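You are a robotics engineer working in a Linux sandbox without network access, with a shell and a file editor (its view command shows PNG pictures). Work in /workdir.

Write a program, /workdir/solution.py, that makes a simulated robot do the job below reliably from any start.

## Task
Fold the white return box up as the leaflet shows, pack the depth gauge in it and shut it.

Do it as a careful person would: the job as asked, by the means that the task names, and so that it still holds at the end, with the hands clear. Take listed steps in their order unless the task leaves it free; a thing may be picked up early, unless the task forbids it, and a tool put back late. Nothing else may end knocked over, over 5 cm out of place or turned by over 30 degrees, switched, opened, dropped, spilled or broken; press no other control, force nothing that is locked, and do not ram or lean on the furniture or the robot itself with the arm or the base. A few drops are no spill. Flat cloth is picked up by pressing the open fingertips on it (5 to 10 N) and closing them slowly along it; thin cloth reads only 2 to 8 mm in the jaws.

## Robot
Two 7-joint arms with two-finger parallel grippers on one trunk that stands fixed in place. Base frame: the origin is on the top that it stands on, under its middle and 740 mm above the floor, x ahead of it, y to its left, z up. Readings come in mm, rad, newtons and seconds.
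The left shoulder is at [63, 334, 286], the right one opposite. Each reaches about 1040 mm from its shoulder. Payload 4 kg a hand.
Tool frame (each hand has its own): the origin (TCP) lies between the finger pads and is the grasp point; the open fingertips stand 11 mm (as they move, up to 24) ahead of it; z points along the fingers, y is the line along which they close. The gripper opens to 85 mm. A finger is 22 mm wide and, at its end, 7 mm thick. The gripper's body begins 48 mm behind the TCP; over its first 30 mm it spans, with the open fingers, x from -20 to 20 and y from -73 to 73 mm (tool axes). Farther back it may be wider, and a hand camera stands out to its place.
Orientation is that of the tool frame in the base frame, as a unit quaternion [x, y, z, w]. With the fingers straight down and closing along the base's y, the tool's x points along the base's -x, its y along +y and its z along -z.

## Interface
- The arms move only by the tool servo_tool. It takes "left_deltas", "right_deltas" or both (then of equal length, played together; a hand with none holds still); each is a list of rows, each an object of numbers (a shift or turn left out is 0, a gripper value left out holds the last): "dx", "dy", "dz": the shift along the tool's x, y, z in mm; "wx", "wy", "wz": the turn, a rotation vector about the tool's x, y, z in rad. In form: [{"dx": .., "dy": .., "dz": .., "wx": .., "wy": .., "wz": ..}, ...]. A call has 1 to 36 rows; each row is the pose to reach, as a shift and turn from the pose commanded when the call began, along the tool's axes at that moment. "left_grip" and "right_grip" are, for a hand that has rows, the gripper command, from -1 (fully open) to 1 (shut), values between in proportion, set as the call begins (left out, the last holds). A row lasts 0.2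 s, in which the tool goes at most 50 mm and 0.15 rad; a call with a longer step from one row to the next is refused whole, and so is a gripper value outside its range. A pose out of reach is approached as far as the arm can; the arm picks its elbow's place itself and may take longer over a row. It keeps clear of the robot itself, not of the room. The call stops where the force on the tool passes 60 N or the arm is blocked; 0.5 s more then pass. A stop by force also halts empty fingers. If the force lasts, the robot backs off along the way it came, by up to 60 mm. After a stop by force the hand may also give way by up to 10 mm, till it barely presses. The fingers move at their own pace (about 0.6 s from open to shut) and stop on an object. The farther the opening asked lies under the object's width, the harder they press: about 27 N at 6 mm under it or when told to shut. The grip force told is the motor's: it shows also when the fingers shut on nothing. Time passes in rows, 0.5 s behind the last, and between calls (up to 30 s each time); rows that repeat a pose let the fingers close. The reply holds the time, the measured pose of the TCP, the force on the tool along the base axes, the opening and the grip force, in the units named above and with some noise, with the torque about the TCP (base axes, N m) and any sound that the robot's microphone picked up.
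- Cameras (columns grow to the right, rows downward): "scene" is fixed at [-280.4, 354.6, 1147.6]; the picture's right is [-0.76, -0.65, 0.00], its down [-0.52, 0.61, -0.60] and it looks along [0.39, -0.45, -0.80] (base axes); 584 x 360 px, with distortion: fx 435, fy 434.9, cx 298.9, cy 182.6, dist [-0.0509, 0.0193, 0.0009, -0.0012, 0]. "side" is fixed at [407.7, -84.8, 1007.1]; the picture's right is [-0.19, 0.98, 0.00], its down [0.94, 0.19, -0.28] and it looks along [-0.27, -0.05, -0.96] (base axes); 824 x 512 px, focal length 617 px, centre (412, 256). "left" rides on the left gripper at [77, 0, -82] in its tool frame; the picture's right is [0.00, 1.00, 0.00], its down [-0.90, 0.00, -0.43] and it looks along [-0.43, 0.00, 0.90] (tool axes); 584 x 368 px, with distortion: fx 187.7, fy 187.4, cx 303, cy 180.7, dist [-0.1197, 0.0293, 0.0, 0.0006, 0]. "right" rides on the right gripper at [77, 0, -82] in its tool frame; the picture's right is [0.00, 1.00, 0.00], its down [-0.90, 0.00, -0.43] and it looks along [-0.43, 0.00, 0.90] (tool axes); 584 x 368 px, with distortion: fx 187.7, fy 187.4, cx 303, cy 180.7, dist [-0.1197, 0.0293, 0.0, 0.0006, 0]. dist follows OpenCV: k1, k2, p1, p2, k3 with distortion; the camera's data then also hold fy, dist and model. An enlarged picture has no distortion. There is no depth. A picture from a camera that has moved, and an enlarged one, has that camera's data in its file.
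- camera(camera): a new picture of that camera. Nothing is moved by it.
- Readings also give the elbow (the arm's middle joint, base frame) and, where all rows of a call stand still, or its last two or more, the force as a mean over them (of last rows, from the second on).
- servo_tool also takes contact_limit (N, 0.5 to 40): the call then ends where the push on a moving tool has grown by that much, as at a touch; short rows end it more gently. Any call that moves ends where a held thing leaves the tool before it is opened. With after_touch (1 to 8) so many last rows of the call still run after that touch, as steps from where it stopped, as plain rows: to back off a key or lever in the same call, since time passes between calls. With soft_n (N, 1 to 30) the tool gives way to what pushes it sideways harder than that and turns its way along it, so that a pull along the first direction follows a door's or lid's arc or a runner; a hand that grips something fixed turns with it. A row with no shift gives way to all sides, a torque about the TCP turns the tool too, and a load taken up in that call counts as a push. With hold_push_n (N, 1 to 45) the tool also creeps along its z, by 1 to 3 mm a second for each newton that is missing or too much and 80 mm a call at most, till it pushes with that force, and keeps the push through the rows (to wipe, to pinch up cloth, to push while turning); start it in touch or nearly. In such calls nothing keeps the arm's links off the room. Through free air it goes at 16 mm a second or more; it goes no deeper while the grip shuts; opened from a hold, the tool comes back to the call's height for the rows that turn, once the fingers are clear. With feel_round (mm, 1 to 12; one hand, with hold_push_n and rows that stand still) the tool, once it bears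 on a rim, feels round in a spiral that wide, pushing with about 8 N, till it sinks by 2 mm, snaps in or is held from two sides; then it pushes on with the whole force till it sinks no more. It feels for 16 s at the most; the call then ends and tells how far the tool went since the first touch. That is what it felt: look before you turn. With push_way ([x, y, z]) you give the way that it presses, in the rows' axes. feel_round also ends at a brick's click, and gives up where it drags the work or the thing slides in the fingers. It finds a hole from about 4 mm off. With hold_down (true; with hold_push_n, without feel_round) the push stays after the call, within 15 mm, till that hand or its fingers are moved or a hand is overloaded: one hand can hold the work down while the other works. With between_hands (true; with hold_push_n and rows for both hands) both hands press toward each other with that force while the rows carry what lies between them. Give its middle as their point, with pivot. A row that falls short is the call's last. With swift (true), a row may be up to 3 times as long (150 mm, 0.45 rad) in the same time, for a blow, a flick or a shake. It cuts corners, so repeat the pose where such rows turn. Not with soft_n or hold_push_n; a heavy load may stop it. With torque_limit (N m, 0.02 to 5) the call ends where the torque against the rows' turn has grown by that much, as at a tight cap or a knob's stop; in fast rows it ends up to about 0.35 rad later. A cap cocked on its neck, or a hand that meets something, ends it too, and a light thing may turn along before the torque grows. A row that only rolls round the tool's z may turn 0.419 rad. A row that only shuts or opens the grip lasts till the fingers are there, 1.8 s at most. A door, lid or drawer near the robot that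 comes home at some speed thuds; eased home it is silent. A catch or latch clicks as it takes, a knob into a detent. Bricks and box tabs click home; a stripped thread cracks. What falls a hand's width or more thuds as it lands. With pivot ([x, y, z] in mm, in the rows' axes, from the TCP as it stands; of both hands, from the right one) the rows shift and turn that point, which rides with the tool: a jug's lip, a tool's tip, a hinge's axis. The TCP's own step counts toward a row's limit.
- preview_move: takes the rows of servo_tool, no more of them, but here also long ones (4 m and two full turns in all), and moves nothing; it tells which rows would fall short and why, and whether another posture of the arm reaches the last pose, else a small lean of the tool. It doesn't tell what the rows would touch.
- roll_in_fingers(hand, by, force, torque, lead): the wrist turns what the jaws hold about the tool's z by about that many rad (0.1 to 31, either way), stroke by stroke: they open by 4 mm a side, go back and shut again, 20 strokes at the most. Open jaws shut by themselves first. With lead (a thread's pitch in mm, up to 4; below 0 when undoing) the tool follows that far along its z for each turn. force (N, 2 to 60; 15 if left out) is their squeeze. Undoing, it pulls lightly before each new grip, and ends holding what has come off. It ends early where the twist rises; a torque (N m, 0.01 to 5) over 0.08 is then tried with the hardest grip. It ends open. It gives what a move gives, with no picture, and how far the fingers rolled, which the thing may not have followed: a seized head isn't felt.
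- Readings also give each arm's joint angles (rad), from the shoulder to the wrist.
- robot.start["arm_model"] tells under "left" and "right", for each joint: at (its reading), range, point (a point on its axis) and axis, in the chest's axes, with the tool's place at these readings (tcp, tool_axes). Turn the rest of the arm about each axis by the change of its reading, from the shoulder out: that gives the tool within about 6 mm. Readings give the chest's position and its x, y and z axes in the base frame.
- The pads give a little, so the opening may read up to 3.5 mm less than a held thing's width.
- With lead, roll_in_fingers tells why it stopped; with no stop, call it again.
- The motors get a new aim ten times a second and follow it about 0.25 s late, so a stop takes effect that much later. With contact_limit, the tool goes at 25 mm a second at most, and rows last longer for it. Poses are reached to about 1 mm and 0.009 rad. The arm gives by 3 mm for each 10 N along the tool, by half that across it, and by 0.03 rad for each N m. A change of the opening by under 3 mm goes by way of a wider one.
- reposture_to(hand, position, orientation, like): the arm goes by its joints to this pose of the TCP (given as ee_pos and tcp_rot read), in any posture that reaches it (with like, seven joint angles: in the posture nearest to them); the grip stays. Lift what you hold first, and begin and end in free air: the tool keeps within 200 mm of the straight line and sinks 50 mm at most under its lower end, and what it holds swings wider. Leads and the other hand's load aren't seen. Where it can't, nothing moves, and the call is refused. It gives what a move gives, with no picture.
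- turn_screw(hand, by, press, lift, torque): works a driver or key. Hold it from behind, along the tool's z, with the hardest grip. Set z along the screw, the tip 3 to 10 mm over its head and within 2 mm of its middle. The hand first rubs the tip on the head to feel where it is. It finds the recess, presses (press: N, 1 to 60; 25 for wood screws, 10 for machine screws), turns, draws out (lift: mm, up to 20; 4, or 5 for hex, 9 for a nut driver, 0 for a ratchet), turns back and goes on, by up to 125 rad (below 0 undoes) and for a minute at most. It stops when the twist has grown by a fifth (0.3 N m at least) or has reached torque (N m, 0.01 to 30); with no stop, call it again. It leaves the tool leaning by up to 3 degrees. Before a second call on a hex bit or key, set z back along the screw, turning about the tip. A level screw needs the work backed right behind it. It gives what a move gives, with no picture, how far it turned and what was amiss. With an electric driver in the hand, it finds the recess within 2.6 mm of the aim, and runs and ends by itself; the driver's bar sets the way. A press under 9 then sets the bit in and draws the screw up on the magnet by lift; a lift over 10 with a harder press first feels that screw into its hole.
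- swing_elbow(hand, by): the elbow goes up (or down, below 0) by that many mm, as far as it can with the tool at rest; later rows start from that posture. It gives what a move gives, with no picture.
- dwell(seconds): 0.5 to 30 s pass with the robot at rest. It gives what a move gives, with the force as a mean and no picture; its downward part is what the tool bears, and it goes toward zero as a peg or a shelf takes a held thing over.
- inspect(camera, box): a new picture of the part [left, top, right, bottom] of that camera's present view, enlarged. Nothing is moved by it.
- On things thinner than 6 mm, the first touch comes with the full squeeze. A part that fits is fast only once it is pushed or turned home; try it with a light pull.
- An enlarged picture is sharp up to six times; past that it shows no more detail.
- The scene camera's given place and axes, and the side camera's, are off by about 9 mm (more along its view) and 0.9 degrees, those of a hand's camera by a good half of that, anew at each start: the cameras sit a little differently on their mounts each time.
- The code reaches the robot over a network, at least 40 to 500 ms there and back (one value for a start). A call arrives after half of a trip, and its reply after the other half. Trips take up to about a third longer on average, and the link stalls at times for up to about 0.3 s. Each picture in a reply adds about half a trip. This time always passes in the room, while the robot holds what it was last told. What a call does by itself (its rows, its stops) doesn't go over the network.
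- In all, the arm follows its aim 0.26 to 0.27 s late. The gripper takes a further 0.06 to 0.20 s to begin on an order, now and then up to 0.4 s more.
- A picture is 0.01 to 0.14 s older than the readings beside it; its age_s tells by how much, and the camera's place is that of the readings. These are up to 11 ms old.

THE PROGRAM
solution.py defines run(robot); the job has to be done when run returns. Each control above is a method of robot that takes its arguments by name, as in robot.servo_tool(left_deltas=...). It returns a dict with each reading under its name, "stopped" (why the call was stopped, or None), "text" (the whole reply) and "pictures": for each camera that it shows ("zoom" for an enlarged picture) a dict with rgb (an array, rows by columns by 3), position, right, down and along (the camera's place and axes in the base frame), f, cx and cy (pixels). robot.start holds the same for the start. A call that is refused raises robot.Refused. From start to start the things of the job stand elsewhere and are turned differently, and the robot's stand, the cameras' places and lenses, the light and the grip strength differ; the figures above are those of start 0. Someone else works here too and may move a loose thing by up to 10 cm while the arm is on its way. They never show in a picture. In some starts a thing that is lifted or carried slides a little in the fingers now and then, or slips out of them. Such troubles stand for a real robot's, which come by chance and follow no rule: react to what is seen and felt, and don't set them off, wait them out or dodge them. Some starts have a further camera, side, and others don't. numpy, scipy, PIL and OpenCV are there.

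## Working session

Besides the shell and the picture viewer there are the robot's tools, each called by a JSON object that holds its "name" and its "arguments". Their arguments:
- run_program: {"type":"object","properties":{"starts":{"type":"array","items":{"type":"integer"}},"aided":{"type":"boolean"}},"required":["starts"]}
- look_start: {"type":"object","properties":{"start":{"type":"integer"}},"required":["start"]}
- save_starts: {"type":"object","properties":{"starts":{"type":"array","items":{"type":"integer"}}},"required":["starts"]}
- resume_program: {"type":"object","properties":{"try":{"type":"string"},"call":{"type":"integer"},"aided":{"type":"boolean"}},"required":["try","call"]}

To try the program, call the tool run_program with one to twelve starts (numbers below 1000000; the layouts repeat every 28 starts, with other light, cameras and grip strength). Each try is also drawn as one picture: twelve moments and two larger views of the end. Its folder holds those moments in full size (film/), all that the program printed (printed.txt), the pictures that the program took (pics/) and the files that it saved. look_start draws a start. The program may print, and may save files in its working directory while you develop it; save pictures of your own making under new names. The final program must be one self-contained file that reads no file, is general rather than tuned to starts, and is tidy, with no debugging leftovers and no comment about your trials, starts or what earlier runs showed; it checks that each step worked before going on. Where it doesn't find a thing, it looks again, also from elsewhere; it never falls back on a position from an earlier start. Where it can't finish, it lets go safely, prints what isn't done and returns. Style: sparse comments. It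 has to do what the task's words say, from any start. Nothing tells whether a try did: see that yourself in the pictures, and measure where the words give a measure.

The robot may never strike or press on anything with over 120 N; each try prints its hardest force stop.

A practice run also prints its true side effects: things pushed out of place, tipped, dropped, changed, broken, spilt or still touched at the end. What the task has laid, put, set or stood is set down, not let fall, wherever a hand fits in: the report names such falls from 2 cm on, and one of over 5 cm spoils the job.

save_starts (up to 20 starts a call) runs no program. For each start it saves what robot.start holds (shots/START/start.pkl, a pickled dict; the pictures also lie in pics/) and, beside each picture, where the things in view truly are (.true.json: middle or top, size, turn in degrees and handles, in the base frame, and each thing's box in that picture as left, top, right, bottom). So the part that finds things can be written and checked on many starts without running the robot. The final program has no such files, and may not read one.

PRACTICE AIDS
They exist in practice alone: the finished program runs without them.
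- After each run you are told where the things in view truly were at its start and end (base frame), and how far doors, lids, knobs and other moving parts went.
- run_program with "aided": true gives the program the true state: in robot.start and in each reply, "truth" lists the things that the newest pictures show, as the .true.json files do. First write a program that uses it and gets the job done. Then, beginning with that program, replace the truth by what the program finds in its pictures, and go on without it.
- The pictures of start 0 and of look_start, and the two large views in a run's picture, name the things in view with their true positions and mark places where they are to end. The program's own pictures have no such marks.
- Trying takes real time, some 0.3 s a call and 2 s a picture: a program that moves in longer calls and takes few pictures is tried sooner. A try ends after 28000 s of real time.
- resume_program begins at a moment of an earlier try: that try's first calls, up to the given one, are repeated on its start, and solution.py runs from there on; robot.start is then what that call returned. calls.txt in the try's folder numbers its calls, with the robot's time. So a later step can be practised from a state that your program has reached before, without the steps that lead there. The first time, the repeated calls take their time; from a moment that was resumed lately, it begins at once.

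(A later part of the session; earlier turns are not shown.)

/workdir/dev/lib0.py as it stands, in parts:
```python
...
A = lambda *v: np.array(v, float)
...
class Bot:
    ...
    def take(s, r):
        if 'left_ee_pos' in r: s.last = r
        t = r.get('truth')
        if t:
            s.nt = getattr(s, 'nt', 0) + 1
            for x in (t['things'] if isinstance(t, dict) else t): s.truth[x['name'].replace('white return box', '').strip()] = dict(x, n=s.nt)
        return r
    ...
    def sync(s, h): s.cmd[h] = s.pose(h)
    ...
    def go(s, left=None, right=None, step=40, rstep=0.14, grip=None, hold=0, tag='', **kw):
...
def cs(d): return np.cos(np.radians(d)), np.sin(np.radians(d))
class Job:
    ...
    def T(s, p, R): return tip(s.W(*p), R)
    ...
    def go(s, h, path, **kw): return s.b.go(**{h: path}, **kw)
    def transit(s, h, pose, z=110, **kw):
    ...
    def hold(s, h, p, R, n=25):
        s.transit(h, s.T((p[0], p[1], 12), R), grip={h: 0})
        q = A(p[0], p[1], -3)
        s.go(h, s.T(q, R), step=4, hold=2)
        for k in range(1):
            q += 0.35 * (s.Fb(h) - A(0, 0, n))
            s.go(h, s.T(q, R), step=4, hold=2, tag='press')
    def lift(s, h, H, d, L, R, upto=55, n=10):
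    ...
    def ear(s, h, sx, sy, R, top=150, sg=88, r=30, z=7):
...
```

```bash
cd /workdir; ls; ls runs | tail -20; cat dev/lib0.py; cat dev/e6.py; cat dev/e5.py
```

```text
cam.py
dev
mont.py
pics
runs
shots
solution.py
start0
v
003_start6
003_start7
004_start8
005_start27
006_start27
007_start27
008_start27
009_start27
010_start27
011_start27
012_start27
013_start27
014_start27
import numpy as np, cv2, time
from scipy.spatial.transform import Rotation as Rot
np.set_printoptions(precision=1, suppress=True, linewidth=200)
A = lambda *v: np.array(v, float)
def rv(v): return Rot.from_rotvec(v).as_matrix()
def rlog(R): return Rot.from_matrix(R).as_rotvec()
def rz(d): return rv(A(0, 0, np.radians(d)))
def rx(d): return rv(A(np.radians(d), 0, 0))
def ry(d): return rv(A(0, np.radians(d), 0))
def unit(v): return np.asarray(v, float) / np.linalg.norm(v)
def frame(z, x):
    z = unit(z); x = unit(np.asarray(x, float) - z * np.dot(x, z))
    return np.stack([x, np.cross(z, x), z], 1)
def gripv(mm): return float(np.clip(1 - mm / 42.5, -1, 1))
class Bot:
    def __init__(s, robot):
        s.r = robot; s.last = robot.start; s.cmd = {}; s.truth = {}; s.n = 0; s.cams = {k: v for k, v in robot.start.get('pictures', {}).items() if k in ('scene', 'side')}
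        s.take(robot.start)
        for h in ('left', 'right'): s.sync(h)
    def take(s, r):
        if 'left_ee_pos' in r: s.last = r
        t = r.get('truth')
        if t:
            s.nt = getattr(s, 'nt', 0) + 1
            for x in (t['things'] if isinstance(t, dict) else t): s.truth[x['name'].replace('white return box', '').strip()] = dict(x, n=s.nt)
        return r
    def pose(s, h): return np.array(s.last[h + '_ee_pos']), Rot.from_quat(s.last[h + '_tcp_rot']).as_matrix()
    def sync(s, h): s.cmd[h] = s.pose(h)
    def F(s, h): return np.array(s.last.get(h + '_mean force', s.last[h + '_contact_force']))
    def go(s, left=None, right=None, step=40, rstep=0.14, grip=None, hold=0, tag='', **kw):
        paths = {h: [s.cmd[h]] + (p if isinstance(p, list) else [p]) for h, p in (('left', left), ('right', right)) if p is not None}
        n = max(len(p) for p in paths.values())
        for p in paths.values(): p += [p[-1]] * (n - len(p))
        rows = {h: [] for h in paths}
        for i in range(1, n):
            k = 1
            for p in paths.values():
                k = max(k, int(np.ceil(np.linalg.norm(p[i][0] - p[i-1][0]) / step)), int(np.ceil(np.linalg.norm(rlog(p[i-1][1].T @ p[i][1])) / rstep)))
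            for h, p in paths.items():
                w = rlog(p[i-1][1].T @ p[i][1])
                rows[h] += [(p[i-1][0] + (p[i][0] - p[i-1][0]) * j / k, p[i-1][1] @ rv(w * j / k)) for j in range(1, k + 1)]
        for h in rows: rows[h] += [rows[h][-1]] * hold
        N = len(next(iter(rows.values())))
        for a in range(0, N, 36):
            args = dict(kw)
            for h in rows:
                p0, R0 = s.cmd[h]
                args[h + '_deltas'] = [dict(zip(('dx', 'dy', 'dz', 'wx', 'wy', 'wz'), map(float, np.r_[R0.T @ (p - p0), rlog(R0.T @ R)]))) for p, R in rows[h][a:a + 36]]
                if grip and h in grip: args[h + '_grip'] = gripv(grip[h])
            r = s.take(s.r.servo_tool(**args))
            for h in rows:
                s.cmd[h] = rows[h][a:a + 36][-1]
                if r['stopped'] or 'hold_push_n' in kw: s.sync(h)
            if r['stopped']: break
        if tag not in ('transit', 'up', '') or r['stopped'] or 'reach' in r['text']: print('%-7s t=%.1f' % (tag, r['time']), *['| %s err%s %.1fd F%s o%.1f' % (h[0], s.pose(h)[0] - rows[h][-1][0], np.degrees(np.linalg.norm(rlog(s.pose(h)[1].T @ rows[h][-1][1]))), s.F(h), r[h + '_opening']) for h in rows], (r['stopped'] or '')[:60], r.get('sound', '') or '')
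        return r
    def zoom(s, cam, P, size, name):
        if cam not in s.cams: s.cams[cam] = s.take(s.r.camera(camera=cam))['pictures'][cam]
        c = s.cams[cam]
        d = np.asarray(P) - c['position']; z = d @ c['along']
        u, v, w = c['f'] * (d @ c['right']) / z + c['cx'], c['f'] * (d @ c['down']) / z + c['cy'], c['f'] * size / z / 2
        H, W = c['rgb'].shape[:2]
        r = s.take(s.r.inspect(camera=cam, box=[int(max(0, u - w)), int(max(0, v - w * .62)), int(min(W, u + w)), int(min(H, v + w * .62))]))
        s.n += 1
        cv2.imwrite('z%02d_%s.png' % (s.n, name), r['pictures']['zoom']['rgb'][..., ::-1])
        return r
    def angles(s):
        print('   ', ' '.join('%s%s=%.0f' % (''.join(w[0] for w in k.split()) if k not in ('lid', 'lid flap') else k, '' if v['n'] == s.nt else '?', v['now']) for k, v in sorted(s.truth.items()) if 'now' in v and abs(v['now']) > 1.5), s.truth['']['centre'], s.truth['']['yaw'], s.truth['']['tilt'])
    def box(s):
        T = s.truth['']; C = A(*T['centre'][:2], 0); B = rz(T['yaw'])
        return (lambda *p: C + B @ A(*p)), B
    def look(s, cam='scene'):
        s.take(s.r.camera(camera=cam)); s.angles()
def tip(P, R, off=(0, 0, 24)): return np.asarray(P, float) - R @ A(*off), R
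def cs(d): return np.cos(np.radians(d)), np.sin(np.radians(d))
class Job:
    def __init__(s, b, C, yaw):
        s.b = b; s.set(C, yaw)
    def set(s, C, yaw): s.C = A(C[0], C[1], 0); s.B = rz(yaw)
    def W(s, *p): return s.C + s.B @ A(*p)
    def R(s, cam, lean=(0, 0)):
        return s.B @ frame(A(-np.tan(np.radians(lean[0])), -np.tan(np.radians(lean[1])), -1), A(cam[0], cam[1], 0))
    def T(s, p, R): return tip(s.W(*p), R)
    def tipof(s, h):
        p, R = s.b.pose(h); return s.B.T @ (p + R @ A(0, 0, 24) - s.C)
    def see(s, cam='scene', p=(0, 0, 20), size=400, name='b'):
        s.b.zoom(cam, s.W(*p), size, name); s.b.angles()
        s.set(s.b.truth['']['centre'], s.b.truth['']['yaw'])
    def go(s, h, path, **kw): return s.b.go(**{h: path}, **kw)
    def transit(s, h, pose, z=110, **kw):
        p0, R0 = s.b.cmd[h]; p1, R1 = pose
        hi = lambda p: A(p[0], p[1], max(p[2], z))
        lim = s.b.last.get(h + " joints allow a turn about the tool's z of") or s.lim.get(h, [6, -6]) if hasattr(s, 'lim') else s.b.last.get(h + " joints allow a turn about the tool's z of", [6, -6])
        x = R0.T @ R1[:, 0]; roll = np.arctan2(x[1], x[0])
        if roll > lim[0]: roll -= 2 * np.pi
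        elif roll < lim[1]: roll += 2 * np.pi
        Re = R1 @ rv(A(0, 0, -roll)); w = rlog(R0.T @ Re)
        path = [(hi(p0), R0)] + [(hi(p0) + (hi(p1) - hi(p0)) * t, R0 @ rv(w * t) @ rv(A(0, 0, roll * t))) for t in (.25, .5, .75, 1)] + [pose]
        return s.go(h, path, hold=1, tag='transit', **kw)
    def Fb(s, h): return s.B.T @ s.b.F(h)
    def hold(s, h, p, R, n=25):
        s.transit(h, s.T((p[0], p[1], 12), R), grip={h: 0})
        q = A(p[0], p[1], -3)
        s.go(h, s.T(q, R), step=4, hold=2)
        for k in range(1):
            q += 0.35 * (s.Fb(h) - A(0, 0, n))
            s.go(h, s.T(q, R), step=4, hold=2, tag='press')
    def lift(s, h, H, d, L, R, upto=55, n=10):
        P = lambda r, z: s.T((H[0] + d[0] * (r + 11), H[1] + d[1] * (r + 11), z), R)
        s.transit(h, P(L + 6, 6), grip={h: 0})
        r = L - 2
        s.go(h, [P(L + 6, -0.3), P(L + 5, -0.3), P(r, -0.3)], step=3, hold=2)
        for k in range(3):
            f = s.Fb(h)[:2] @ A(*d)
            if f > n - 1.5: break
            r -= (n - f) * 0.5
            s.go(h, P(r, -0.3), step=3, hold=2)
        print('   edge at', round((s.tipof(h)[:2] - H) @ A(*d) - 11, 1), s.tipof(h))
        arc = lambda t: P(r - L * (1 - cs(t)[0]), L * cs(t)[1])
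        s.go(h, [arc(t) for t in range(0, 21, 5)], hold=2, tag='arc')
        s.go(h, [arc(t) for t in range(25, upto + 1, 5)], hold=2, tag='arc')
        return P
    def ear(s, h, sx, sy, R, top=150, sg=88, r=30, z=7):
        path = []
        for psi in list(range(-30, top + 1, 15)):
            c, n = cs(psi)
            off = 1.5 + 13 * abs(c) + 15 * abs(n) - 4 * abs(c * n)
            X = 81.5 + 25 * cs(sg)[0] - r * n + off * c
            Y = 58.2 + r * c + off * n
            path.append(s.T((sx * X, sy * Y, z), R))
        s.transit(h, path[0], z=90)
        s.go(h, path[1:] + path[-2:-5:-1] + [s.T((sx * 45, sy * 30, 20), R), s.T((sx * 45, sy * 30, 60), R)])
def reach(w): return 24.1 - 55 * (1 - np.sqrt(1 - ((w / 2 - 5) / 57.15) ** 2))
def run(robot):
    b = Bot(robot); j = Job(b, (295, -17), 89)
    b.go(left=(b.cmd['left'][0] + A(0, 0, 60), b.cmd['left'][1]), right=b.cmd['right'], hold=4, grip={'left': 0}); b.sync('left'); b.sync('right')
    for sx, h, g in ((-1, 'right', 'left'), (1, 'left', 'right')):
        R = j.R((sx, 0))
        j.transit(h, j.T((sx * 150, 0, 90), R))
        j.hold(g, (-sx * 45, 0), j.R((-sx, 0), (-sx * 20, 0)))
        P = j.lift(h, A(sx * 81.5, 0), (sx, 0), 39, R)
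        push = lambda t, r=30: P(r * cs(t)[0] + 1.5 * cs(t)[1], 1.5 + r * cs(t)[1] - 1.5 * cs(t)[0])
        see = lambda: j.see('side')
        j.go(h, [P(12, 30)] + [push(t) for t in range(80, 151, 10)], step=6, hold=2, tag='push'); see()
        j.go(h, push(160), hold=2, tag='push'); see()
        j.go(h, push(168), hold=2, tag='push'); see()
        b.take(robot.dwell(seconds=5))
        j.go(h, [push(t) for t in range(150, 69, -20)], hold=1); see()
        j.ear(h, sx, -1, R); j.ear(h, sx, 1, R); see()
def run(robot):
    b = Bot(robot); j = Job(b, (296, -21), 88.7)
    b.go(right=(b.cmd['right'][0] + A(0, 0, 60), b.cmd['right'][1]), left=b.cmd['left'], hold=4); b.sync('left'); b.sync('right')
    RL = j.R((-1, 0))
    j.transit('left', j.T((0, -170, 90), RL))
    j.hold('right', (0, 42), j.R((0, 1), (0, 15)))
    h = 'left'
    def P(y, z, w=0):  # y: leading edge of the inner finger
        return tip(j.W(0, y - 7 - w / 2, z), RL, (0, 0, reach(w)))
    def see(): j.see('scene', (0, -50, 20), 330)
    j.go(h, [P(-149, 6), P(-149, -0.3), P(-141, -0.3)], step=3, hold=2, tag='edge')
    y = -141
    for k in range(2):
        f = -j.Fb(h)[1]
        if f > 6.5: break
        y += (8 - f) * 0.5
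        j.go(h, P(y, -0.3), step=3, hold=2, tag='edge')
    print(j.tipof(h))
    L = 81.5
    arc = lambda t: P(y + L * (1 - cs(t)[0]), L * cs(t)[1])
    j.go(h, [arc(t) for t in range(0, 21, 4)], hold=2, tag='arc'); see()
    j.go(h, [arc(t) for t in range(24, 49, 4)], hold=2, tag='arc'); see()
    j.go(h, [P(-150, 60), P(-175, 12)], hold=1, tag='off', grip={h: 0}); see()
    w = 36
    j.go(h, P(-160, 10, w), hold=2, grip={h: w})
    up = lambda t: P(-61.5 - 62 * cs(t)[0] - 1.5, 1.5 + 62 * cs(t)[1], w)
    j.go(h, [P(-135, 10, w)] + [up(t) for t in range(20, 91, 10)], step=10, hold=2, tag='wall'); see()
    j.go(h, [P(-52, 66, w), P(-42, 63, w)], step=5, hold=2, tag='over'); see()
    j.go(h, [P(-32, 56, w), P(-24, 47, w)], step=5, hold=2, tag='over'); see()
    j.go(h, [P(-21, 38, w)], step=5, hold=2, tag='down'); see()
    j.go(h, [P(-21, 28, w)], step=5, hold=2, tag='down'); see()
    j.go(h, [P(-21, 16, w)], step=5, hold=2, tag='down'); see()
    for w in (26, 18, 10, 0):
        j.go(h, P(-64 + max(w, 10) + 7, 12, max(w, 10)), grip={h: w}, hold=3, tag='sq%d' % w); print(b.last['left_finger_force'], b.last['text'].split('chest axes')[1][60:]); see()
    j.go(h, [b.cmd[h]] * 3 + [P(-40, 70, 30)], grip={h: 30}, hold=1, tag='off'); see()
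```

```bash
cd /workdir; cat cam.py; cat mont.py; cat shots/27/pics/000_scene.true.json; ls shots/27/pics; ls v
```

```text
import numpy as np,cv2,json,pickle
def project(p,P):
    P=np.asarray(P,float)-np.asarray(p['position'],float)
    z=P@np.asarray(p['along']); 
    zz=np.where(z>1,z,1)
    x=P@np.asarray(p['right'])/zz; y=P@np.asarray(p['down'])/zz
    r2=x*x+y*y
    ok=z>1
    if 'dist' in p:
        k1,k2,p1,p2,k3=p['dist']
        ok&=r2<6
        k=1+k1*r2+k2*r2**2+k3*r2**3
        x,y=x*k+2*p1*x*y+p2*(r2+2*x*x), y*k+p1*(r2+2*y*y)+2*p2*x*y
    return np.stack([p['f']*x+p['cx'],p.get('fy',p['f'])*y+p['cy']],-1),ok
def top(p,x0,x1,y0,y1,s,z=0):
    xs=np.arange(x1,x0,-s); ys=np.arange(y1,y0,-s)
    X,Y=np.meshgrid(xs,ys,indexing='ij')
    uv,ok=project(p,np.stack([X,Y,X*0+z],-1))
    uv[~ok]=-10
    return cv2.remap(p['rgb'],uv[...,0].astype('f4'),uv[...,1].astype('f4'),cv2.INTER_LINEAR)
def load(i): return pickle.load(open(f'/workdir/shots/{i}/start.pkl','rb'))
def truth(i):
    T={}
    for c in ['scene','side','left','right']:
        for t in json.load(open(f'/workdir/shots/{i}/pics/000_{c}.true.json'))['things']: T[t['name']]=t
    return T
import sys,cv2,numpy as np
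def mont(files,out,cols,w=None,labels=None):
    ims=[]
    for i,f in enumerate(files):
        im=cv2.imread(f) if isinstance(f,str) else f
        if w: im=cv2.resize(im,(w,int(im.shape[0]*w/im.shape[1])),interpolation=cv2.INTER_AREA if w<im.shape[1] else cv2.INTER_CUBIC)
        im=im.copy()
        cv2.putText(im,str(labels[i]) if labels else f[-22:],(3,14),0,0.5,(0,255,255),1)
        ims.append(im)
    H=max(i.shape[0] for i in ims);W=max(i.shape[1] for i in ims)
    rows=(len(ims)+cols-1)//cols
    M=np.zeros((rows*H,cols*W,3),np.uint8)
    for i,im in enumerate(ims):
        M[(i//cols)*H:(i//cols)*H+im.shape[0],(i%cols)*W:(i%cols)*W+im.shape[1]]=im
    cv2.imwrite(out,M)
if __name__=='__main__':
    mont(sys.argv[4:],sys.argv[1],int(sys.argv[2]),int(sys.argv[3]) or None)
{"time_s": 0.0, "things": [{"name": "white return box", "centre": [241.0, -110.0, 2.0], "size": [163.0, 123.0, 3.0], "yaw": 81.0, "tilt": 0, "foot_top_z": [0.0, 3.0], "box": [302, 216, 351, 251]}, {"name": "depth gauge", "centre": [244.0, 254.0, 10.0], "size": [92.0, 52.0, 19.0], "yaw": 22.0, "tilt": 0, "foot_top_z": [0.0, 19.0], "box": [334, 175, 358, 186]}, {"name": "white return box inside", "top": [240.0, -110.0, 3.0], "size": [136.0, 86.0], "yaw": 81.0}, {"name": "white return box inner wall", "centre": [366.0, -131.0, 2.0], "handles": [[377.0, -132.0, 2.0]], "moves": "turns", "axis": [-0.16, -0.99, 0.0], "pivot": [347.0, -127.0, 2.0], "now": -0.0, "shut_open": [90.0, 0.0], "box": [349, 228, 373, 257]}, {"name": "white return box wall top", "centre": [344.0, -127.0, 2.0], "moves": "turns", "axis": [-0.16, -0.99, 0.0], "pivot": [341.0, -126.0, 2.0], "now": -0.0, "shut_open": [90.0, 0.0], "box": [348, 227, 364, 254]}, {"name": "white return box left front ear", "centre": [306.0, -223.0, 2.0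], "handles": [[326.0, -218.0, 2.0]], "moves": "turns", "axis": [-0.16, -0.99, 0.0], "pivot": [282.0, -220.0, 2.0], "now": -0.0, "shut_open": [90.0, 0.0], "box": [332, 251, 349, 260]}, {"name": "white return box front wall", "centre": [321.0, -123.0, 2.0], "moves": "turns", "axis": [-0.16, -0.99, 0.0], "pivot": [302.0, -120.0, 2.0], "now": -0.0, "shut_open": [90.0, 0.0], "box": [336, 224, 362, 254]}, {"name": "white return box right front ear", "centre": [339.0, -24.0, 2.0], "handles": [[356.0, -31.0, 2.0]], "moves": "turns", "axis": [-0.16, -0.99, 0.0], "pivot": [315.0, -19.0, 2.0], "now": -0.0, "shut_open": [90.0, 0.0], "box": [351, 219, 366, 227]}, {"name": "white return box left side", "centre": [225.0, -210.0, 2.0], "moves": "turns", "axis": [-0.99, 0.16, 0.0], "pivot": [228.0, -191.0, 2.0], "now": 0.0, "shut_open": [90.0, 0.0], "box": [298, 242, 335, 258]}, {"name": "white return box right side", "centre": [257.0, -10.0, 2.0], "moves": "turns", "axis": [0.99, -0.16, 0.0], "pivot": [254.0, -30.0, 2.0], "now": 0.0, "shut_open": [90.0, 0.0], "box": [321, 211, 355, 224]}]}000_left.json
000_left.png
000_left.true.json
000_right.json
000_right.png
000_right.true.json
000_scene.json
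000_scene.png
000_scene.true.json
000_side.json
000_side.png
000_side.true.json
a.png
b.png
```

```bash
cd /workdir; ls -R start0 | head; ls runs/011_start27 runs/011_start27/film; cat runs/011_start27/calls.txt | tail -5; cat runs/014_start27/printed.txt | cut -c1-220 | head -60
```

```text
start0:
pics

start0/pics:
000_left.json
000_left.png
000_right.json
000_right.png
000_scene.json
000_scene.png
runs/011_start27:
calls.txt
film
film.png
pics
printed.txt
solution.py
z01_b.png
z02_b.png
z03_b.png
z04_b.png
z05_b.png
z06_b.png
z07_b.png
z08_b.png
z09_b.png

runs/011_start27/film:
00_64s.png
01_70s.png
02_76s.png
03_88s.png
04_93s.png
05_99s.png
06_107s.png
07_140s.png
08_150s.png
09_163s.png
10_172s.png
11_175s.png
85 172.3 s servo_tool
86 172.4 s inspect
87 173.8 s servo_tool
88 174.8 s servo_tool
89 174.8 s inspect
press   t=34.8 | l err[ 1.6 -1.7  9.4] 0.3d F[-1.9  0.9 23.3] o0.1  
   edge at 38.7 [-131.2    0.7    0. ]
arc     t=42.7 | r err[-1.3 -4.8 -1.1] 0.9d F[ 0.5 -7.5 -2.6] o0.0  
arc     t=45.0 | r err[-1.6 -2.4  0.9] 0.5d F[ 0.8 -7.   4.2] o0.0  
push    t=47.8 | r err[-0.7 -1.9  3.2] 0.5d F[-1.1 -7.7 10. ] o0.0  
    lbe=-14 lfe=-14 ls=142 [296.0, -16.0, 1.0] 89.0 0
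push    t=49.2 | r err[-1.9 -3.2  5.1] 0.5d F[-3.4 -9.3 16.2] o0.0  
    lbe=-30 lfe=-30 ls=148 [296.0, -16.0, 1.0] 89.0 0
push    t=50.5 | r err[-1.5 -2.   4.6] 0.5d F[-3.9 -6.9 15.5] o0.0  
    lbe=-67 lfe=-67 ls=158 [296.0, -16.0, 1.0] 89.0 0
    lbe=-40 lfe=-40 ls=93 [296.0, -16.0, 1.0] 89.0 0
transit t=66.8 | r err[-0.6 -0.1 27.7] 0.6d F[-1.  -0.6  7.5] o0.0 stopped in row 8 (right hand): the force on the tool passed  
        t=67.8 | r err[-47.8 -67.3 -25.4] 1.5d F[-0.8  0.   8.2] o0.0 stopped in row 2 (right hand): the force on the tool passed  
    fw=-2 lbe=-35 lfe=70 ls=80 [296.0, -16.0, 2.0] 89.0 0
press   t=76.4 | r err[1.4 0.6 9.2] 0.3d F[-2.3 -0.  27.2] o0.0  
   edge at 21.4 [113.9  -1.7   9.3]
arc     t=87.1 | l err[ 1.  -0.9  9.8] 0.5d F[-0.1  0.6 -0. ] o0.1  
arc     t=89.5 | l err[ 0.7 -1.3 10.4] 0.5d F[-0.1 -0.   0.4] o0.1  
push    t=92.5 | l err[ 0.9 -0.9  8.9] 0.5d F[ 0.1 -0.2 -0.2] o0.1  
    fw=-2 lbe=-35 lfe=70 ls=80 [296.0, -16.0, 1.0] 89.0 0
push    t=93.8 | l err[ 0.8 -1.1 10.3] 0.5d F[-0.1 -0.2  0. ] o0.1  
    fw=-2 lbe=-35 lfe=70 ls=80 [296.0, -16.0, 1.0] 89.0 0
push    t=95.1 | l err[ 1.4 -1.1  9.8] 0.5d F[0.1 0.3 0.1] o0.1  
    fw=-2 lbe=-35 lfe=70 ls=80 [296.0, -16.0, 1.0] 89.0 0
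    fw=-2 lbe=-35 lfe=70 ls=80 [296.0, -16.0, 1.0] 89.0 0
    fw=-2 lbe=-35 lfe=70 ls=80 [297.0, -16.0, 1.0] 89.0 0
```

View /workdir/start0/pics/000_side.png

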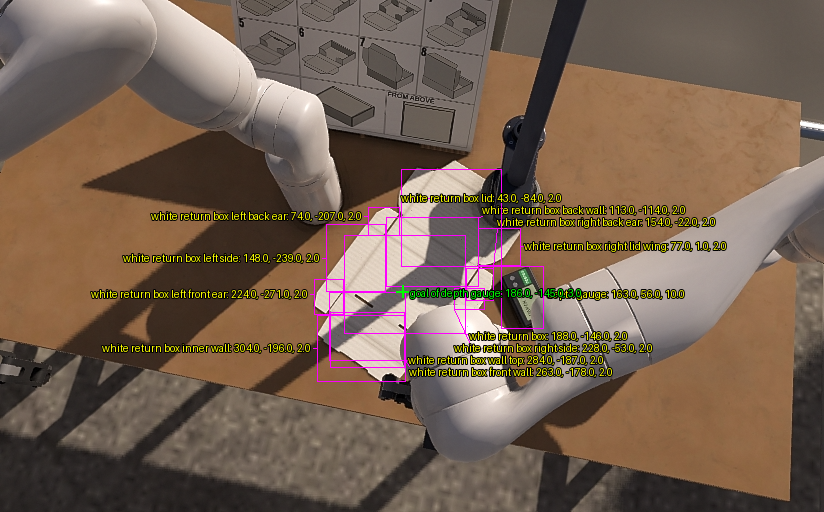

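```bash
cd /workdir; python3 - <<'E'
s=open('dev/lib0.py').read()
s=s.replace("""                if r['stopped'] or 'hold_push_n' in kw: s.sync(h)
            if r['stopped']: break""","""                if 'hold_push_n' in kw: s.sync(h)
            if r['stopped']:
                for h in ('left', 'right'): s.sync(h)
                break""")
s=s.replace("list(range(-30, top + 1, 15))","list(range(-45, top + 1, 15))")
open('dev/lib0.py','w').write(s)
E
cat > dev/e7.py <<'E'
def run(robot):
    b = Bot(robot); j = Job(b, (295, -17), 89)
    b.go(left=(b.cmd['left'][0] + A(0, 0, 60), b.cmd['left'][1]), right=b.cmd['right'], hold=4, grip={'left': 0}); b.sync('left'); b.sync('right')
    for sx, h, g in ((-1, 'right', 'left'), (1, 'left', 'right')):
        R = j.R((sx, 0))
        j.transit(h, j.T((sx * 150, 0, 90), R))
        j.hold(g, (-sx * 45, 0), j.R((-sx, 0), (-sx * 20, 0)))
        P = j.lift(h, A(sx * 81.5, 0), (sx, 0), 39, R)
        push = lambda t, r=30: P(r * cs(t)[0] + 1.5 * cs(t)[1], 1.5 + r * cs(t)[1] - 1.5 * cs(t)[0])
        see = lambda: j.see('side')
        j.go(h, [P(12, 30)] + [push(t) for t in range(80, 161, 10)], step=6, hold=2, tag='push'); see()
        b.take(robot.dwell(seconds=5))
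        j.go(h, [push(t) for t in range(150, 69, -20)], hold=1); see()
        j.ear(h, sx, -1, R); j.ear(h, sx, 1, R); see()
    h = 'left'; R = j.R((0, -1))
    j.transit(h, j.T((0, -170, 90), R))
    j.hold('right', (0, 42), j.R((0, 1), (0, 15)))
    j.lift(h, A(0, -61.5), (0, -1), 81.5, R, upto=50, n=8)
    def see(): j.see('scene', (0, -50, 20), 330)
    see()
    for pts in ([(-110, 64), (-90, 68), (-74, 69)], [(-60, 68), (-48, 62)], [(-36, 54), (-25, 45)], [(-21, 38), (-21, 29)], [(-26, 23)], [(-31, 19)], [(-36, 16)], [(-40, 14)], [(-44, 13)]):
        j.go(h, [j.T((0, y, z), R) for y, z in pts], step=5, hold=2, tag='%d,%d' % pts[-1]); see()
    j.go(h, [j.T((0, -25, 20), R), j.T((0, -15, 50), R), j.T((0, -50, 90), R)], hold=2, tag='off'); see()
E
cat dev/lib0.py dev/e7.py > solution.py
```

```text
(no output)
```

{"name": "resume_program", "arguments": {"try": "006_start27", "call": 6, "aided": true}}

```text
start 27: the program ran to its end; ended at 154 s after 70 calls; force stops 1, the hardest at 60 N; side effects: return box is still touched; picture: runs/015_start27/film.png
truly, at the start (base frame, mm): white return box middle [241.0, -110.0, 2.0], turned 81.0 degrees; depth gauge middle [244.0, 254.0, 10.0], turned 22.0 degrees; white return box inside top [240.0, -110.0, 3.0], turned 81.0 degrees; white return box inner wall middle [366.0, -131.0, 2.0], turned to -0.0 degrees (shut 90.0, open 0.0); white return box wall top middle [344.0, -127.0, 2.0], turned to -0.0 degrees (shut 90.0, open 0.0); white return box left front ear middle [306.0, -223.0, 2.0], turned to -0.0 degrees (shut 90.0, open 0.0); white return box front wall middle [321.0, -123.0, 2.0], turned to -0.0 degrees (shut 90.0, open 0.0); white return box right front ear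 middle [339.0, -24.0, 2.0], turned to -0.0 degrees (shut 90.0, open 0.0); white return box left side middle [225.0, -210.0, 2.0], turned to 0.0 degrees (shut 90.0, open 0.0); white return box right side middle [257.0, -10.0, 2.0], turned to 0.0 degrees (shut 90.0, open 0.0)
truly, at the end (base frame, mm): white return box middle [322.0, -49.0, 1.0], turned 84.0 degrees; depth gauge middle [244.0, 254.0, 10.0], turned 22.0 degrees; white return box inside top [321.0, -49.0, 3.0], turned 84.0 degrees; white return box back wall middle [242.0, -41.0, 1.0], turned to 0.3 degrees (shut 90.0, open 0.0); white return box left back ear middle [250.0, -111.0, 27.0], turned to 69.1 degrees (shut 90.0, open 0.0); white return box wall top middle [397.0, -56.0, 35.0], turned to 152.9 degrees (shut 90.0, open 0.0); white return box inner wall middle [381.0, -55.0, 19.0], turned to 7.3 degrees (shut 90.0, open 0.0); white return box front wall middle [392.0, -56.0, 19.0], turned to 65.4 degrees (shut 90.0, open 0.0); white return box right back ear middle [251.0, 43.0, 21.0], turned to 11.7 degrees (shut 90.0, open 0.0); white return box right side middle [331.0, 40.0, 20.0], turned to 67.7 degrees (shut 90.0, open 0.0); white return box left side middle [313.0, -137.0, 20.0], turned to 68.3 degrees (shut 90.0, open 0.0); white return box lid middle [166.0, -33.0, 2.0], turned to -0.2 degrees (shut 90.0, open 0.0); white return box right front ear middle [367.0, 26.0, 24.0], turned to 153.7 degrees (shut 90.0, open 0.0); white return box left front ear middle [351.0, -131.0, 23.0], turned to 154.0 degrees (shut 90.0, open 0.0); white return box right lid wing middle [173.0, 58.0, 2.0], turned to 0.6 degrees (shut 90.0, open 0.0); white return box left lid wing middle [154.0, -124.0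, 2.0], turned to 1.2 degrees (shut 90.0, open 0.0)
truly, parts that move: white return box inner wall turns from 90 (shut) to 0 (open) degrees: -0 at the start, -7.2 to 11.5 on the way, 7.3 at the end; white return box wall top turns from 90 (shut) to 0 (open) degrees: -0 at the start, -0.1 to 153.1 on the way, 152.9 at the end; white return box left front ear turns from 90 (shut) to 0 (open) degrees: -0 at the start, -56 to 170.6 on the way, 154 at the end; white return box front wall turns from 90 (shut) to 0 (open) degrees: -0 at the start, -0.8 to 113.8 on the way, 65.4 at the end; white return box right front ear turns from 90 (shut) to 0 (open) degrees: -0 at the start, -51.5 to 170.6 on the way, 153.7 at the end; white return box left side turns from 90 (shut) to 0 (open) degrees: 0 at the start, 0 to 153.6 on the way, 68.3 at the end; white return box right side turns from 90 (shut) to 0 (open) degrees: 0 at the start, 0 to 152.3 on the way, 67.7 at the end; white return box back wall turns from 90 (shut) to 0 (open) degrees: 0 at the start, -0.5 to 4.1 on the way, 0.3 at the end
t=85.1 | l err[-0.3  3.8 -1.4] 0.9d F[ 0.2  8.6 -2. ] o0.1  
arc     t=87.5 | l err[-0.6  3.1  1.4] 0.6d F[-0.8  6.3  2.9] o0.1  
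push    t=90.7 | l err[0.6 1.8 6.5] 0.4d F[-1.7  9.9 17.4] o0.1  
    lbe=69 lfe=69 ls=80 rbe=-25 rfe=-25 rs=146 [296.0, -17.0, 1.0] 89.0 0
    lbe=69 lfe=69 ls=80 rbe=-24 rfe=-24 rs=88 [296.0, -17.0, 1.0] 89.0 0
        t=111.6 | l err[ -6.6   8.5 -22.8] 2.1d F[ 0.9 -0.5 21.6] o0.1 stopped in row 19 (right hand): the force on the tool passed 
    bw=4 lbe=69 lfe=68 ls=80 rbe=14 rfe=57 rs=84 [323.0, -50.0, 6.0] 84.0 4
press   t=125.6 | r err[-0.3  1.8  9.2] 0.6d F[-3.1 -2.5 26.2] o0.0  
   edge at 82.7 [   4.4 -155.2  -11.5]
arc     t=132.2 | l err[  2.6   4.2 -10.4] 0.6d F[6.4 0.6 0.8] o0.1  
arc     t=134.3 | l err[  0.9   3.7 -10.6] 0.6d F[4.4 0.2 2.8] o0.1  
    fw=40 iw=12 lbe=69 lfe=71 ls=77 rbe=12 rfe=64 rs=70 wt=13 [323.0, -50.0, 1.0] 85.0 0
-74,69  t=137.8 | l err[ -1.6   3.2 -11.5] 0.8d F[ 2.6  0.8 -0. ] o0.1  
    fw=90 iw=4 lbe=69 lfe=89 ls=75 rbe=12 rfe=90 rs=69 wt=6 [323.0, -49.0, 1.0] 85.0 0
-48,62  t=140.1 | l err[ 0.2  2.7 -9. ] 0.5d F[ 7.5 -0.7  2.5] o0.1  
    fw=106 iw=9 lbe=69 lfe=151 ls=68 rbe=12 rfe=148 rs=67 wt=24 [323.0, -49.0, 1.0] 85.0 0
-25,45  t=142.4 | l err[ 0.8  0.8 -5.1] 0.4d F[6.4 0.5 9.8] o0.1  
    fw=111 iw=7 lbe=69 lfe=155 ls=62 rbe=12 rfe=155 rs=62 wt=63 [323.0, -49.0, 1.0] 85.0 0
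-21,29  t=144.2 | l err[ 2.   0.6 -0.7] 2.0d F[ 8.1 -0.7 18.2] o0.1  
    fw=114 iw=5 lbe=69 lfe=171 ls=57 rbe=12 rfe=171 rs=57 wt=102 [323.0, -49.0, 1.0] 85.0 0
-26,23  t=145.7 | l err[-2.1  0.8  3.5] 1.8d F[ 1.2  2.8 25.2] o0.1  
    fw=113 lbe=69 lfe=170 ls=57 rbe=12 rfe=170 rs=57 wt=112 [323.0, -49.0, 1.0] 85.0 0
-31,19  t=147.3 | l err[-5.4  0.5  7. ] 1.4d F[-6.5  5.9 34.8] o0.1  
    fw=111 iw=-4 lbe=69 lfe=170 ls=58 rbe=12 rfe=170 rs=58 wt=118 [323.0, -50.0, 1.0] 84.0 0
-36,16  t=148.7 | l err[-7.1  1.7  9.9] 0.7d F[-12.    9.7  42.2] o0.1  
    fw=107 iw=-7 lbe=69 lfe=170 ls=64 rbe=12 rfe=170 rs=64 wt=127 [324.0, -50.0, 1.0] 84.0 0
-40,14  t=150.2 | l err[-7.1  1.3 -5.9] 0.6d F[-6.  -0.4 12.9] o0.1  
    fw=76 iw=7 lbe=69 lfe=160 ls=68 rbe=12 rfe=160 rs=67 wt=147 [325.0, -50.0, 1.0] 84.0 0
-44,13  t=151.7 | l err[-7.6  1.4 -5.2] 0.7d F[-7.2  2.  14.4] o0.1  
    fw=66 iw=7 lbe=69 lfe=154 ls=68 rbe=12 rfe=154 rs=68 wt=153 [325.0, -50.0, 1.0] 84.0 0
off     t=153.6 | l err[ -2.5   2.9 -10.6] 0.6d F[0.1 0.1 0.2] o0.1  
    fw=65 iw=7 lbe=69 lfe=154 ls=68 rbe=12 rfe=154 rs=68 wt=153 [322.0, -49.0, 1.0] 84.0 0
```

```bash
cd /workdir; head -22 runs/015_start27/printed.txt | cut -c1-200; cat runs/015_start27/calls.txt | tr '\n' ';' | sed 's/servo_tool/S/g; s/inspect/I/g'; ls runs/015_start27/film; cd runs/015_start27; python3 ../../mont.py ../../v/a.png 3 450 z03_b.png z05_b.png z06_b.png z09_b.png z10_b.png z11_b.png
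```

```text
press   t=34.7 | l err[ 1.6 -2.   9.3] 0.4d F[-2.4  1.2 23.5] o0.1  
   edge at 38.8 [-131.3    0.7   -0.1]
arc     t=42.6 | r err[-1.7 -5.1 -1.5] 0.5d F[ 0.7 -7.9 -2.6] o0.0  
arc     t=45.0 | r err[-1.6 -2.8  0.6] 0.2d F[-0.5 -7.   4. ] o0.0  
push    t=48.0 | r err[-0.8 -2.7  5.8] 0.1d F[-2.5 -8.5 18.8] o0.0  
    lbe=-26 lfe=-26 ls=146 [296.0, -16.0, 1.0] 89.0 0
    lbe=-27 lfe=-27 ls=89 [296.0, -16.0, 1.0] 89.0 0
    lbe=70 lfe=69 ls=80 [296.0, -16.0, 1.0] 89.0 0
press   t=77.4 | r err[0.6 0.7 8.6] 0.4d F[-1.1 -1.9 24.6] o0.0  
   edge at 38.9 [131.4  -0.3  -0.2]
arc     t=85.1 | l err[-0.3  3.8 -1.4] 0.9d F[ 0.2  8.6 -2. ] o0.1  
arc     t=87.5 | l err[-0.6  3.1  1.4] 0.6d F[-0.8  6.3  2.9] o0.1  
push    t=90.7 | l err[0.6 1.8 6.5] 0.4d F[-1.7  9.9 17.4] o0.1  
    lbe=69 lfe=69 ls=80 rbe=-25 rfe=-25 rs=146 [296.0, -17.0, 1.0] 89.0 0
    lbe=69 lfe=69 ls=80 rbe=-24 rfe=-24 rs=88 [296.0, -17.0, 1.0] 89.0 0
        t=111.6 | l err[ -6.6   8.5 -22.8] 2.1d F[ 0.9 -0.5 21.6] o0.1 stopped in row 19 (right hand): the force on the tool passed 
    bw=4 lbe=69 lfe=68 ls=80 rbe=14 rfe=57 rs=84 [323.0, -50.0, 6.0] 84.0 4
press   t=125.6 | r err[-0.3  1.8  9.2] 0.6d F[-3.1 -2.5 26.2] o0.0  
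   edge at 82.7 [   4.4 -155.2  -11.5]
arc     t=132.2 | l err[  2.6   4.2 -10.4] 0.6d F[6.4 0.6 0.8] o0.1  
arc     t=134.3 | l err[  0.9   3.7 -10.6] 0.6d F[4.4 0.2 2.8] o0.1  
    fw=40 iw=12 lbe=69 lfe=71 ls=77 rbe=12 rfe=64 rs=70 wt=13 [323.0, -50.0, 1.0] 85.0 0
1 5.5 s S;2 7.0 s S;3 8.8 s S;4 13.8 s S;5 14.8 s S;6 14.8 s camera;7 16.6 s S;8 24.4 s S;9 25.6 s S;10 31.8 s S;11 33.5 s S;12 34.7 s S;13 36.9 s S;14 39.3 s S;15 40.7 s S;16 42.6 s S;17 45.0 s S;18 48.0 s S;19 48.1 s camera;20 48.1 s I;21 53.8 s dwell;22 55.6 s S;23 55.6 s I;24 57.9 s S;25 62.2 s S;26 64.4 s S;27 69.0 s S;28 69.0 s I;29 72.3 s S;30 74.5 s S;31 76.2 s S;32 77.4 s S;33 79.6 s S;34 82.0 s S;35 83.2 s S;36 85.1 s S;37 87.5 s S;38 90.7 s S;39 90.8 s I;40 96.4 s dwell;41 98.2 s S;42 98.2 s I;43 100.5 s S;44 104.9 s S;45 107.1 s S;46 111.6 s S;47 111.6 s I;48 115.5 s S;49 122.7 s S;50 124.5 s S;51 125.6 s S;52 127.8 s S;53 130.2 s S;54 132.2 s S;55 134.3 s S;56 134.4 s I;57 137.8 s S;58 137.9 s I;59 140.1 s S;60 140.1 s I;61 142.4 s S;62 142.4 s I;63 144.2 s S;64 144.3 s I;65 145.7 s S;66 145.8 s I;67 147.3 s S;68 147.3 s I;69 148.7 s S;70 148.8 s I;71 150.2 s S;72 150.2 s I;73 151.7 s S;74 151.7 s I;75 153.6 s S;76 153.6 s I;00_15s.png
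01_24s.png
02_37s.png
03_48s.png
04_62s.png
05_74s.png
06_85s.png
07_96s.png
08_112s.png
09_130s.png
10_146s.png
11_154s.png
```

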